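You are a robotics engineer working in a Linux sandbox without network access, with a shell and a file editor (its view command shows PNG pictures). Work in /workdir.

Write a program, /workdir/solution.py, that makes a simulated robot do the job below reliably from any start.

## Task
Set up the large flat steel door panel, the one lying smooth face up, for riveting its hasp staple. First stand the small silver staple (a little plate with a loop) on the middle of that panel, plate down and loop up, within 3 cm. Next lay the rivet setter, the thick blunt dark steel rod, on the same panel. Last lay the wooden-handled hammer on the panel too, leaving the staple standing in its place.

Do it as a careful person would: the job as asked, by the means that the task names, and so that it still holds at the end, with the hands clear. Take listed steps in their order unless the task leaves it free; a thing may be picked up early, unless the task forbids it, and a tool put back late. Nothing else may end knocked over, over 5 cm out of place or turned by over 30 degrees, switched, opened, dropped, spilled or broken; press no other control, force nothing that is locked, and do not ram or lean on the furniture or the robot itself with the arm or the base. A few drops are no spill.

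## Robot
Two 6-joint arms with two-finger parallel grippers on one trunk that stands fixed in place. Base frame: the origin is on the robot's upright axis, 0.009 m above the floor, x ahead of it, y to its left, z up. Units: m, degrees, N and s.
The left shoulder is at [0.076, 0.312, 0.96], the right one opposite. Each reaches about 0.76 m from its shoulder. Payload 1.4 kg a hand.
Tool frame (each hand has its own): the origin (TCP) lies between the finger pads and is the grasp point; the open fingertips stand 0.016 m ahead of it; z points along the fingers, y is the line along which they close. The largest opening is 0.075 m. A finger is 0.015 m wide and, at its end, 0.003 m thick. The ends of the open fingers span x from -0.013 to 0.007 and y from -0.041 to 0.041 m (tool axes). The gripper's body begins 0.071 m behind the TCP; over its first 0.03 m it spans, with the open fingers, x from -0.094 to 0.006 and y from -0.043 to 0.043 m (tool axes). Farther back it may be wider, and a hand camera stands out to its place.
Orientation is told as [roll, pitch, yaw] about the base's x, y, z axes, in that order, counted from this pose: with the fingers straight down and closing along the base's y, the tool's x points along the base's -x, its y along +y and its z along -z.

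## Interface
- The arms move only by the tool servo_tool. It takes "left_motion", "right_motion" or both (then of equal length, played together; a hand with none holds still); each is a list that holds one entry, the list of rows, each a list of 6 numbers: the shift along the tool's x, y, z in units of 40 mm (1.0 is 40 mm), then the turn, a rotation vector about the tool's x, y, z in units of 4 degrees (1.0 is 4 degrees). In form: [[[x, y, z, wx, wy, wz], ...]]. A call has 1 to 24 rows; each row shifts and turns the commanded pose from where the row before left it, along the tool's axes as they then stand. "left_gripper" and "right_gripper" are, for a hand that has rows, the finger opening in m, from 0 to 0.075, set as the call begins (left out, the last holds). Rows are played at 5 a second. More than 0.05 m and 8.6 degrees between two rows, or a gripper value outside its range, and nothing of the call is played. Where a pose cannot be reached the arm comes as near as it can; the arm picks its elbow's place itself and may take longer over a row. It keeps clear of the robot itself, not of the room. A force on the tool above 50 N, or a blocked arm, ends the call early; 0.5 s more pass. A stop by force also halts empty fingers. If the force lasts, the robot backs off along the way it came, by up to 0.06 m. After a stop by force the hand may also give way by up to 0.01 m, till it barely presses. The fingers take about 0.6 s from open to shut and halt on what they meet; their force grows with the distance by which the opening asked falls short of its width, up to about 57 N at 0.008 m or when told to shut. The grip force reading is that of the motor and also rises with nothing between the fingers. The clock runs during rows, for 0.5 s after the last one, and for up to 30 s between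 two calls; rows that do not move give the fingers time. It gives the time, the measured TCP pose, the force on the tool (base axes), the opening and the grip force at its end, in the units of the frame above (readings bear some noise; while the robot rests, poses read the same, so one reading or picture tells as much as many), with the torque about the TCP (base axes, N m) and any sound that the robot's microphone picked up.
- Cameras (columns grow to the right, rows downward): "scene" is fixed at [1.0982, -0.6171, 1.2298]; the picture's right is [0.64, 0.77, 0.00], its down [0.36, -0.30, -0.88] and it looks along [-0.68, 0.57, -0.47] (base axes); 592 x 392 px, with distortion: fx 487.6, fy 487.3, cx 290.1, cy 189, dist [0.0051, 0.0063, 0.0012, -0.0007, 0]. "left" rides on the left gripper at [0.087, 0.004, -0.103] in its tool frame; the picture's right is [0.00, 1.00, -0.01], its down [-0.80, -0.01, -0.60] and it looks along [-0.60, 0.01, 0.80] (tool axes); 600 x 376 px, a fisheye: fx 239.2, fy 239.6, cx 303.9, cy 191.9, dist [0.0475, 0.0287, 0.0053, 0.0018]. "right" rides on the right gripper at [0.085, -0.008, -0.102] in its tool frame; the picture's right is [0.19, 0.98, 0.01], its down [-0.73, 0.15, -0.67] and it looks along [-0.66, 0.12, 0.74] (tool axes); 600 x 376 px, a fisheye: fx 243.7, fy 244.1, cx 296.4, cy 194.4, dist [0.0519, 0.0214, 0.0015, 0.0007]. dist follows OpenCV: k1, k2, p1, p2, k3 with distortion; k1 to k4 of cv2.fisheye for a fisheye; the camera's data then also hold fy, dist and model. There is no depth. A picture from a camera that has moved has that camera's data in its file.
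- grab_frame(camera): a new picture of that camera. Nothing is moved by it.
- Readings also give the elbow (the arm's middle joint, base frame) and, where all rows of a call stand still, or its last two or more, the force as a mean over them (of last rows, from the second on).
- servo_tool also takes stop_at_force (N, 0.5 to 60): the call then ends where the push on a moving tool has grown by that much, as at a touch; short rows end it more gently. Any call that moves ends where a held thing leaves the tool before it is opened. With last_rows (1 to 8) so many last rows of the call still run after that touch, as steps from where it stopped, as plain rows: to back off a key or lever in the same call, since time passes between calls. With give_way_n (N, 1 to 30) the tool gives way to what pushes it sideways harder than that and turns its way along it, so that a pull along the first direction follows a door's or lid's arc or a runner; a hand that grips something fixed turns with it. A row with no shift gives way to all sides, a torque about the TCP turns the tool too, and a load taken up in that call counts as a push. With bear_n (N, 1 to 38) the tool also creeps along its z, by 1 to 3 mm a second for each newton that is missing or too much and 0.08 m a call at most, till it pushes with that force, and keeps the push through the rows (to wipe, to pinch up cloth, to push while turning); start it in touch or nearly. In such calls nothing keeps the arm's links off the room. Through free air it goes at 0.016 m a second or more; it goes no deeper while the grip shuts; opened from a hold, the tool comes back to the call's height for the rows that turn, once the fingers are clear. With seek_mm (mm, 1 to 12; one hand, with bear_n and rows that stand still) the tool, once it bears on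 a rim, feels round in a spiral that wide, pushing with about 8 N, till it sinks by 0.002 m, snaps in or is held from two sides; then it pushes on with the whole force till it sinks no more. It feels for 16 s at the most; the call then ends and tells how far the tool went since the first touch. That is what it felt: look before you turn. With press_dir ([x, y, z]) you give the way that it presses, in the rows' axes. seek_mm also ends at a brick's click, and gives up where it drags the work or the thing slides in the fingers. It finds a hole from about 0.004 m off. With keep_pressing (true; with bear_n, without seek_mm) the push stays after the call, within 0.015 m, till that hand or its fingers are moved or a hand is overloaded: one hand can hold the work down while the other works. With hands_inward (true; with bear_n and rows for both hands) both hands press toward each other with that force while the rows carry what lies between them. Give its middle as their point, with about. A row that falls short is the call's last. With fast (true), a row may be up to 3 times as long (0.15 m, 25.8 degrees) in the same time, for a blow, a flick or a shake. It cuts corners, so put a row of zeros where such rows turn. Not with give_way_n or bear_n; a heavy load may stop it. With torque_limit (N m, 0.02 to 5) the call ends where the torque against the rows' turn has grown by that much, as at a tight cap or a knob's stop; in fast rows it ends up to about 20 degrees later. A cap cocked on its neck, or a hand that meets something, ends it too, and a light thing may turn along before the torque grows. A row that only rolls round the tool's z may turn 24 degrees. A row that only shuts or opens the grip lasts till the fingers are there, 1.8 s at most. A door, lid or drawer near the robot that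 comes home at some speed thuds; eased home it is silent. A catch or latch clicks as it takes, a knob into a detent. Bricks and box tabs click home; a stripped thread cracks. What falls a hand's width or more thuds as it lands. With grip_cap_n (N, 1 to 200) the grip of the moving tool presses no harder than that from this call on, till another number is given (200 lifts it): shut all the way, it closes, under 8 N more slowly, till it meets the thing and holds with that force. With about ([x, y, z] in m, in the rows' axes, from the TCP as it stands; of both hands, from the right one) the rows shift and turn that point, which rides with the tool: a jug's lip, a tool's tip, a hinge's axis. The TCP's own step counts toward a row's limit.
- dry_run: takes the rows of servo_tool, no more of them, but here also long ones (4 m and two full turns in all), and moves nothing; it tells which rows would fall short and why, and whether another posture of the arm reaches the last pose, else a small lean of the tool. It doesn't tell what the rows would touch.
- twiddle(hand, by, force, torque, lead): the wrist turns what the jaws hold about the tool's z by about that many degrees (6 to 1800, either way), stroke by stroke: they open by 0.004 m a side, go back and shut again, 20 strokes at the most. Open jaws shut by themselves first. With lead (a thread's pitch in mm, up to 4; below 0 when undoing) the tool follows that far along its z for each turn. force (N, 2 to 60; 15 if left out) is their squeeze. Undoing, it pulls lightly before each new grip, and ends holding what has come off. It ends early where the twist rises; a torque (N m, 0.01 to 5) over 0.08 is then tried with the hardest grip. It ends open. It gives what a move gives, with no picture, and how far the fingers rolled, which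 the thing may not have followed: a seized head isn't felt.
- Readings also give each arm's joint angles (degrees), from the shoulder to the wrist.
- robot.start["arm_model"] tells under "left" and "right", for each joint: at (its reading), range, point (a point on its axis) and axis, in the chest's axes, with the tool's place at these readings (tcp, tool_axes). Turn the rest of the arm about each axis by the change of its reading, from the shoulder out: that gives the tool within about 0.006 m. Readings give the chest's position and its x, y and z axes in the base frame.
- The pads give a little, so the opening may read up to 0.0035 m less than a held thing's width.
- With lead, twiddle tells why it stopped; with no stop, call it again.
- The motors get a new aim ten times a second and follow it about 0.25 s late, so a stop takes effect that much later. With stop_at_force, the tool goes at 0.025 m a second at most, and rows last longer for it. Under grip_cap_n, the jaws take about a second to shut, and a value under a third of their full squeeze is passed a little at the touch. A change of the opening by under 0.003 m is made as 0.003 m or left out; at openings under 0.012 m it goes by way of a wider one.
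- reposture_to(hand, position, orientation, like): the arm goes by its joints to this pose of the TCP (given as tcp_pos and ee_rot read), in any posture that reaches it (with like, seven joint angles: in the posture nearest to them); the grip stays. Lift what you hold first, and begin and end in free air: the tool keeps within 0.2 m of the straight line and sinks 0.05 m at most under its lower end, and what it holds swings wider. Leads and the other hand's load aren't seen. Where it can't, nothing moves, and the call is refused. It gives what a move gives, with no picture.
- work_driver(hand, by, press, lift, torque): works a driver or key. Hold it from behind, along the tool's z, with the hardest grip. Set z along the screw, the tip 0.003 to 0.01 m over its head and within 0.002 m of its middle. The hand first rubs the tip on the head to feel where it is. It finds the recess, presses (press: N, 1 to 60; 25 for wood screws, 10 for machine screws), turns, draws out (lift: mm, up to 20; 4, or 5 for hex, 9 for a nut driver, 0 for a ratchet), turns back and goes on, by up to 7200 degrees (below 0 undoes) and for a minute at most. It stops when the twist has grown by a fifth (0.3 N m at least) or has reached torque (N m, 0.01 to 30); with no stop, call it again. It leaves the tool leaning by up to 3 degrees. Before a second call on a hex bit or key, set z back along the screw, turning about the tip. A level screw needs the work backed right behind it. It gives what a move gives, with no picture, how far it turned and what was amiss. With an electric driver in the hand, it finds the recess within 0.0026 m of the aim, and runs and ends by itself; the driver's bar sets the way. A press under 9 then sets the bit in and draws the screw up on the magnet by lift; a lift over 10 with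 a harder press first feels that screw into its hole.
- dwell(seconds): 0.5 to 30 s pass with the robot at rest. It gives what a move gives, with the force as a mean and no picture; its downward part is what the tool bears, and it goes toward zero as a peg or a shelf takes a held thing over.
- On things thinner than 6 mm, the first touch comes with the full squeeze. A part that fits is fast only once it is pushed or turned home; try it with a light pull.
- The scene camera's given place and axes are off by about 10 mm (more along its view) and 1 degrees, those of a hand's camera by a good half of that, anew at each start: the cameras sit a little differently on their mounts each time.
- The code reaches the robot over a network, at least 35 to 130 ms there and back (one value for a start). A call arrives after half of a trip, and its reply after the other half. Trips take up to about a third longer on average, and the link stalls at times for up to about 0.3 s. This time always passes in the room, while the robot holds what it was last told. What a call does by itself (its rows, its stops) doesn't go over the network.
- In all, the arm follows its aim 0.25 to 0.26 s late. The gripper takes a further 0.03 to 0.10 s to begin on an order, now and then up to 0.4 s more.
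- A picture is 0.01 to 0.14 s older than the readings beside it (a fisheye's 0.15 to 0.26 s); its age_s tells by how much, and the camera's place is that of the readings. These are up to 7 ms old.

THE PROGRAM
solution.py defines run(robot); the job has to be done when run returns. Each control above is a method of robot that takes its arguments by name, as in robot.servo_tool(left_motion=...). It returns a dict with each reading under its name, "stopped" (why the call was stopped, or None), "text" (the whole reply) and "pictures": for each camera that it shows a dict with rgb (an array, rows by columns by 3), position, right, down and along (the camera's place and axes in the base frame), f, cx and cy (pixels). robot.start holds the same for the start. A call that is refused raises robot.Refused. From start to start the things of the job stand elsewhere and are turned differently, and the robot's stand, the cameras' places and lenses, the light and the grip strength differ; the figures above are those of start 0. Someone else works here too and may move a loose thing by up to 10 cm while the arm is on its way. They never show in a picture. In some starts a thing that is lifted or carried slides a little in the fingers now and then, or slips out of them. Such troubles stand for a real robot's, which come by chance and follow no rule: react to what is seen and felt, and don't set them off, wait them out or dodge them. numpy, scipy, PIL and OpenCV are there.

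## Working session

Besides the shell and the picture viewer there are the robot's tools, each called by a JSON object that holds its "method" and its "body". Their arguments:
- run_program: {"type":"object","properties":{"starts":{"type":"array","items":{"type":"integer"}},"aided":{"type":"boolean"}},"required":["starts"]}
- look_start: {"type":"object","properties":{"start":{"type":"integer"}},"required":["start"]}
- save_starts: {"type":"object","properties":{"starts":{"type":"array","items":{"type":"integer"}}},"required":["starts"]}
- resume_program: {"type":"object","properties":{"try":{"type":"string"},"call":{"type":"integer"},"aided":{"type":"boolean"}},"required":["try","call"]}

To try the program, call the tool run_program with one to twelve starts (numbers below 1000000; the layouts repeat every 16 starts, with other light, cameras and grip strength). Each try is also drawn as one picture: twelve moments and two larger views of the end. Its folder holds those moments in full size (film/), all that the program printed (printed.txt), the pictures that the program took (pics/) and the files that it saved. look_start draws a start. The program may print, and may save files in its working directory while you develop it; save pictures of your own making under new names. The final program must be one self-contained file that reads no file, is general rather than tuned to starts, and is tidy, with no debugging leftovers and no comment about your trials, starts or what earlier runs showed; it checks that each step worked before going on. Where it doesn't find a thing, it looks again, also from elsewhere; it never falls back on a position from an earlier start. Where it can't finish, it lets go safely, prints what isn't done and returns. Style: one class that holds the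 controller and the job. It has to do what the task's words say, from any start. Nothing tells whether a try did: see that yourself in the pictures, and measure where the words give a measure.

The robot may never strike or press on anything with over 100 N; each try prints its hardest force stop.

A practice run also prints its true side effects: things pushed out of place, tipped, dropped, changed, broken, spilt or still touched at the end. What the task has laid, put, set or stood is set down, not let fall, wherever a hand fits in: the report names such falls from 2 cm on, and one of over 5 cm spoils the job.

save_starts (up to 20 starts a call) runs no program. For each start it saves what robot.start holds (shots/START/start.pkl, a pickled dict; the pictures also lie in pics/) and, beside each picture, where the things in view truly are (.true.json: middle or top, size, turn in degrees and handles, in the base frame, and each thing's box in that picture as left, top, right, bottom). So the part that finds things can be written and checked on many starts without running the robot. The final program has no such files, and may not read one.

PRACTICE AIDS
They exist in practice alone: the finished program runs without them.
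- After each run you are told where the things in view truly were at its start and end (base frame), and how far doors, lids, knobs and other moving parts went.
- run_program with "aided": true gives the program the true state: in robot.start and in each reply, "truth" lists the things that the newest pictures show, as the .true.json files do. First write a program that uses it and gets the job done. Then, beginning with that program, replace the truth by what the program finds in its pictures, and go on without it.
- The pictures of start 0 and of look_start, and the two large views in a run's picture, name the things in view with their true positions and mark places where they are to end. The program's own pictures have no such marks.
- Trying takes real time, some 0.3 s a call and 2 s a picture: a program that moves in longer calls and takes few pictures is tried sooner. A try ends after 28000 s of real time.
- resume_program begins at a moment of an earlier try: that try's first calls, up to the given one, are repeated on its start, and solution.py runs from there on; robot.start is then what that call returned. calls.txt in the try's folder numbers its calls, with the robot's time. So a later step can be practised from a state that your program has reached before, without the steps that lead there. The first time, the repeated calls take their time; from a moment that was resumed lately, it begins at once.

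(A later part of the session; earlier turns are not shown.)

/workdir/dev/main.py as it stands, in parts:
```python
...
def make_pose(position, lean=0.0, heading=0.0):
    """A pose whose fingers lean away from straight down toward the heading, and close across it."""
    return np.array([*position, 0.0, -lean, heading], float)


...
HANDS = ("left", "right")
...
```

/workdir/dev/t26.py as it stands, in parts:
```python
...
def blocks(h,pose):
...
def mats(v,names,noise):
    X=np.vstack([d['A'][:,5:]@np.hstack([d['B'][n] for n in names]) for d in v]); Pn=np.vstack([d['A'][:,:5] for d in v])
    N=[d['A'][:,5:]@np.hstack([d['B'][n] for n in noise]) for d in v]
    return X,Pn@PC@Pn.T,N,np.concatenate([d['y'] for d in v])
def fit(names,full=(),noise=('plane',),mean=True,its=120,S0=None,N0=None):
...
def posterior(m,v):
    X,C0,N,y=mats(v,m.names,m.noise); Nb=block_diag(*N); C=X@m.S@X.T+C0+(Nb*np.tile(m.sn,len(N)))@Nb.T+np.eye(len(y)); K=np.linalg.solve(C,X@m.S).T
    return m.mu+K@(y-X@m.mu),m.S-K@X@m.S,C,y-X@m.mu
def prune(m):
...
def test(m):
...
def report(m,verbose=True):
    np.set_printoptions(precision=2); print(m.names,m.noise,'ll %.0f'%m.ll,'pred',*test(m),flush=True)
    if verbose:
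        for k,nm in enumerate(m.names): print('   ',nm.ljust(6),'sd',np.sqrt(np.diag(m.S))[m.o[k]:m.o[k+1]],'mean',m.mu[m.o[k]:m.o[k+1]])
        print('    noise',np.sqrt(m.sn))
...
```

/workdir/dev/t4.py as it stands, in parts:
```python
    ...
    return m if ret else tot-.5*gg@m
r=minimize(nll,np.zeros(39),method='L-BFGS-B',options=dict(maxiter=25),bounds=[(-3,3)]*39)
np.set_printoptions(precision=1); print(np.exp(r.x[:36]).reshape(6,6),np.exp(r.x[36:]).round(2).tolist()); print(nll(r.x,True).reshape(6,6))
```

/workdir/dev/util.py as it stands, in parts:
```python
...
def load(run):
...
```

```bash
cd /workdir/dev; cat > t28.py <<'E'
from t26 import *
for s in (0,4,20,2,7,12):
    d=pickle.load(open(f'../shots/{s}/start.pkl','rb')); print(s,d['chest position'],d['chest axes'],d['arm_model']['right']['point'][0],d['arm_model']['left']['point'][0])
m=fit(('joint','flex','tool','sh'),full=('joint',),noise=('plane','joint'),its=40); prune(m)
np.set_printoptions(precision=1)
T={(s,h):posterior(m,v)[0] for s,h,v in G}
for s in sorted(D,key=lambda s:s%16):
    if s%16 in (0,2,4,6,7,11): print(s%16,str(s).rjust(3),*[f'{T[s,h][:6]} {T[s,h][16]:5.1f}' for h in HANDS if (s,h) in T])
X=np.array([np.r_[t[:6],t[16]] for t in T.values()]); np.set_printoptions(precision=2); print(np.corrcoef(X.T))
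E
OMP_NUM_THREADS=1 python t28.py
```

```text
pruned 12 of 1585
0 [0.0, -0.0001, 0.9601] [[1.0, 0.0, 0.0], [0.0, 1.0, 0.0], [0.0, 0.0, 1.0]] [0.06, -0.3, -0.0409] [0.06, 0.3, -0.0409]
4 [-0.0002, 0.0, 0.96] [[1.0, -0.0004, 0.0], [0.0004, 1.0, 0.0], [0.0, 0.0, 1.0]] [0.06, -0.3, -0.0409] [0.06, 0.3, -0.0409]
20 [-0.0, 0.0001, 0.96] [[1.0, -0.0004, 0.0], [0.0004, 1.0, 0.0], [0.0, 0.0, 1.0]] [0.06, -0.3, -0.0409] [0.06, 0.3, -0.0409]
2 [0.0, 0.0001, 0.9601] [[1.0, 0.0, 0.0], [0.0, 1.0, 0.0], [0.0, 0.0, 1.0]] [0.06, -0.3, -0.0409] [0.06, 0.3, -0.0409]
7 [-0.0, -0.0002, 0.96] [[1.0, 0.0, 0.0], [0.0, 1.0, 0.0], [0.0, 0.0, 1.0]] [0.06, -0.3, -0.0409] [0.06, 0.3, -0.0409]
12 [0.0001, -0.0001, 0.96] [[1.0, 0.0, 0.0], [0.0, 1.0, 0.0], [0.0, 0.0, 1.0]] [0.06, -0.3, -0.0409] [0.06, 0.3, -0.0409]
pruned 29 of 1556
0   0 [-0.  -0.1  0.3 -1.3 -0.1  0.3]  -4.1 [-1.1  0.1  0.5  1.   2.   4.7]   5.0
0 208 [-0.  -0.   0.2 -1.2  0.  -0.2]  -4.2 [-1.1 -0.   0.7  0.8  2.2  3.7]   6.0
0 224 [ 0.  -0.1  0.3 -1.2 -0.   0.1]  -4.0 [-1.1 -0.1  0.8  0.8  2.2  3.6]   6.2
2  18 [ 0.2  0.2  0.1  1.6 -0.9  2. ]   8.5 [ 0.3 -0.   0.1 -1.6 -1.1  2.4]  -5.8
2   2 [ 0.2  0.5 -0.4  1.7 -1.   1.7]   7.5 [ 0.2 -0.2  0.3 -1.7 -0.9  1.9]  -5.5
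2 210 [ 0.2  0.6 -0.6  1.9 -1.1  1.8]   7.5 [ 0.3 -0.2  0.4 -1.8 -1.1  2.1]  -5.3
2 226 [ 0.2  0.5 -0.4  1.7 -1.   1.7]   6.6 [ 0.2 -0.5  0.9 -2.2 -0.9  2.2]  -4.2
4  20 [ 0.8 -0.2 -0.  -3.2 -2.3  1.8] -12.7 [ 0.3  1.3 -1.3  5.4 -0.8 -0.8]  18.4
4 212 [ 0.8 -0.5  0.5 -3.2 -2.2  1.1] -10.9 [ 0.2  2.7 -3.6  7.2 -1.2 -0.6]  14.3
4 228 [ 0.9 -0.5  0.5 -3.4 -2.3  1. ] -10.6 [ 0.   1.6 -1.8  6.5 -0.4 -2. ]  10.1
6   6 [ 0.8  1.6 -2.1  4.2 -1.4 -4.1]   5.1 [-1.4  0.2  0.4  0.6  3.7  0.1]   4.9
6  22 [ 0.6  1.6 -1.9  4.2 -1.2 -3.4]   5.9 [-1.4 -0.   0.8  0.4  3.6  0.7]   5.7
6  38 [ 0.7  1.5 -1.9  3.9 -1.4 -2.8]   4.4 [-1.3  0.1  0.5  0.5  3.5 -0.2]   5.0
6 214 [ 0.8  1.1 -1.3  3.6 -1.5 -3.3]   7.0 [-1.3 -0.   0.7  0.6  3.4  0.9]   6.5
6 230 [ 1.   1.4 -1.7  3.8 -1.5 -4.7]   3.6 [-1.4 -0.1  0.7  0.4  3.5  0.7]   6.2
7  23 [ 0.7 -0.3  0.4 -3.  -1.4 -1.7] -10.1
7 215 [ 0.7 -0.2  0.2 -2.8 -1.5 -0.9] -10.2 [ 0.7 -0.1  0.2 -1.1 -1.9  0.8]   0.2
7 231 [ 0.6 -0.1  0.  -2.7 -1.3 -0.7] -10.6 [ 0.7 -0.1  0.2 -1.1 -1.9  1.1]  -0.4
11  27 [-0.1  0.5 -0.3  2.2 -0.4  1.8]   9.3 [-0.2  0.1  0.3  1.1  0.3  0.5]   7.1
11 203 [-0.   0.7 -0.6  2.5 -0.4  1.5]   9.0 [-0.2  0.6 -0.6  1.5  0.4 -0.4]   4.2
11 219 [ 0.   0.8 -0.9  2.4 -0.4  0.7]   7.8 [-0.2  0.3 -0.1  1.2  0.3  0.2]   6.6
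11 235 [-0.1  0.5 -0.2  2.1 -0.1  0.9]   8.0 [-0.2  0.2  0.1  1.   0.4  0.4]   6.2
[[ 1.    0.03 -0.2  -0.1  -0.95 -0.22 -0.28]
 [ 0.03  1.   -0.97  0.87 -0.06 -0.4   0.45]
 [-0.2  -0.97  1.   -0.76  0.22  0.41 -0.27]
 [-0.1   0.87 -0.76  1.    0.04 -0.21  0.81]
 [-0.95 -0.06  0.22  0.04  1.   -0.04  0.2 ]
 [-0.22 -0.4   0.41 -0.21 -0.04  1.    0.06]
 [-0.28  0.45 -0.27  0.81  0.2   0.06  1.  ]]
```

```bash
cd /workdir/dev; cat > t29.py <<'E'
from t26 import *
from scipy.optimize import minimize
names=('joint','sh','tool','flex'); noise=('plane','joint')
m=fit(names,full=('joint','sh'),noise=noise,its=40); prune(m)
m=fit(names,full=('joint','sh'),noise=noise,its=100); report(m); sd=np.sqrt(np.diag(m.S))[:12]; print(m.S[:12,:12]/np.outer(sd,sd))
pickle.dump((G,m),open('g.pkl','wb'))
ST=[];c0=0
for _,_,v in G:
    X,C0,N,y=mats(v,names,noise); Nb=block_diag(*N); C=C0+(Nb*np.tile(m.sn,len(N)))@Nb.T+np.eye(len(y)); W=np.linalg.solve(C,X); ST.append((X.T@W,W.T@y)); c0+=-.5*y@np.linalg.solve(C,y)-.5*np.linalg.slogdet(C)[1]
La=np.array([a for a,b in ST]); et=np.array([b for a,b in ST])
def ll(S,mu):
    r=et-La@mu; M=np.eye(len(S))+La@S
    return c0+(et@mu).sum()-.5*(mu@La@mu).sum()+.5*np.einsum('gi,gi',r@S,np.linalg.solve(M,r[...,None])[...,0])-.5*np.linalg.slogdet(M)[1].sum()
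print(ll(m.S,m.mu))
for lean in (0,20,40):
    B=np.vstack([np.hstack([blocks('left',make_pose((x,y,.85),lean))[n] for n in names])[:3] for x in (.3,.5) for y in (.05,.55)]); B[:,18:]=0
    def build(p):
        S=np.diag(np.exp(2*p[:22])); return S-S@B.T@np.linalg.solve(B@S@B.T+np.exp(2*p[22])*1e-6*np.eye(len(B)),B@S),np.r_[np.zeros(14),p[23],0,0,0,p[24:28]]
    r=minimize(lambda p:-ll(*build(p)),np.r_[np.zeros(22),1.5,np.zeros(5)],method='L-BFGS-B',bounds=[(-4,3)]*23+[(None,None)]*5,options=dict(maxiter=80))
    print(lean,round(-r.fun),np.exp(r.x[:23]),r.x[23:]); m.S,m.mu=build(r.x); print(test(m))
E
OMP_NUM_THREADS=1 python t29.py
```

```text
pruned 12 of 1585
pruned 29 of 1556
('joint', 'sh', 'tool', 'flex') ('plane', 'joint') ll -8409 pred [2.13 1.95 1.38 0.16 0.2  0.26] [-0.84 -0.33 -0.48]
    joint  sd [1.03 0.78 1.52 2.63 1.49 2.52] mean [ 0.    0.5  -0.38  0.4  -0.03 -0.14]
    sh     sd [6.51 2.36 1.86 0.2  0.29 1.03] mean [ 1.32  0.7  -1.8  -0.05 -0.83  0.  ]
    tool   sd [0.56 0.16 0.11 0.36 0.34 0.16] mean [ 0.04  0.03 -3.47 -0.04 -0.02 -0.16]
    flex   sd [0.   0.   0.05 1.08] mean [0.33 0.35 0.25 1.31]
    noise [0.72 0.   0.01 0.   0.   0.   0.14 0.05 0.05 0.01 0.   0.  ]
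[[ 1.   -0.03 -0.03 -0.01 -0.24  0.   -0.04  0.06 -0.03  0.12  0.14 -0.88]
 [-0.03  1.   -0.89  0.8   0.06 -0.26  0.35  0.08 -0.61 -0.04 -0.15 -0.03]
 [-0.03 -0.89  1.   -0.82  0.17  0.19 -0.29 -0.01  0.79 -0.05 -0.29 -0.03]
 [-0.01  0.8  -0.82  1.    0.   -0.11  0.78 -0.15 -0.85 -0.16  0.12 -0.01]
 [-0.24  0.06  0.17  0.    1.    0.03  0.19 -0.36  0.08 -0.38 -0.58 -0.24]
 [ 0.   -0.26  0.19 -0.11  0.03  1.    0.06 -0.8  -0.03  0.15  0.07  0.  ]
 [-0.04  0.35 -0.29  0.78  0.19  0.06  1.   -0.27 -0.58 -0.32 -0.06 -0.04]
 [ 0.06  0.08 -0.01 -0.15 -0.36 -0.8  -0.27  1.    0.28 -0.1  -0.02  0.06]
 [-0.03 -0.61  0.79 -0.85  0.08 -0.03 -0.58  0.28  1.   -0.1  -0.32 -0.03]
 [ 0.12 -0.04 -0.05 -0.16 -0.38  0.15 -0.32 -0.1  -0.1   1.    0.11  0.12]
 [ 0.14 -0.15 -0.29  0.12 -0.58  0.07 -0.06 -0.02 -0.32  0.11  1.    0.14]
 [-0.88 -0.03 -0.03 -0.01 -0.24  0.   -0.04  0.06 -0.03  0.12  0.14  1.  ]]
-8408.738955865576
0 -8903 [ 0.49  1.56 17.89 20.09  2.21  2.69 20.09  4.1   2.29  0.27  0.98  0.49  0.88  0.52  1.14  0.37  0.35  0.11  0.02  0.02  0.04  1.01  5.29] [-3.33  0.29  0.14  0.32  1.33]
(array([2.17, 2.  , 1.45, 0.22, 0.19, 0.22]), array([-0.51, -0.2 , -0.42]))
20 -8927 [ 0.46  1.72  1.89 20.09  2.3   2.71 20.09  3.81  1.56  0.27  0.98  0.45  1.07  0.5   0.93  0.37  0.35  0.08  0.02  0.07  0.03  1.05  5.66] [-2.91  0.29  0.14  0.34  1.43]
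(array([2.06, 1.98, 1.5 , 0.21, 0.18, 0.23]), array([-0.59, -0.18, -0.49]))
40 -8998 [ 0.46  1.61  1.5  20.08  2.28  2.69 20.09  3.52  1.09  0.26  1.    0.46  1.19  0.7   0.75  0.38  0.35  0.09  0.02  0.1   0.06  1.01  6.83] [-2.55  0.3   0.13  0.36  1.51]
(array([2.08, 1.97, 1.54, 0.21, 0.18, 0.23]), array([-0.63, -0.2 , -0.52]))
```

```bash
cd /workdir; ls dev; wc dev/main.py
```

```text
a.png
aided.py
arm.py
b.png
base.py
build.sh
c.png
cam.py
cand.pkl
cand0.pkl
cand1.pkl
cues_hammer0.pkl
cues_hammer1.pkl
cues_setter0.pkl
cues_setter1.pkl
cues_staple0.pkl
cues_staple1.pkl
data
e1.py
e2.py
e3.py
e4.py
e5.py
e6.py
ed.py
exp1.py
exp2.py
exp3.py
exp4.py
fits.pkl
g.pkl
job.py
kin.py
main.py
meas
mkdata.py
mont.py
old
placed.pkl
prog.txt
show.py
showlog.py
shuffle.py
t1.py
t10.py
t10b.py
t11.py
t12.py
t13.py
t14.py
t15.py
t16.py
t17.py
t18.py
t19.py
t2.py
t20.py
t21.py
t22.py
t23.py
t24.py
t24a.txt
t24b.txt
t25.py
t26.py
t27.py
t28.py
t29.py
t3.py
t4.py
t5.py
t6.py
t7.py
t8.py
t9.py
tracer.py
truth.py
util.py
vis.py
vis2.py
vis3.py
 1178  7538 60991 dev/main.py
```

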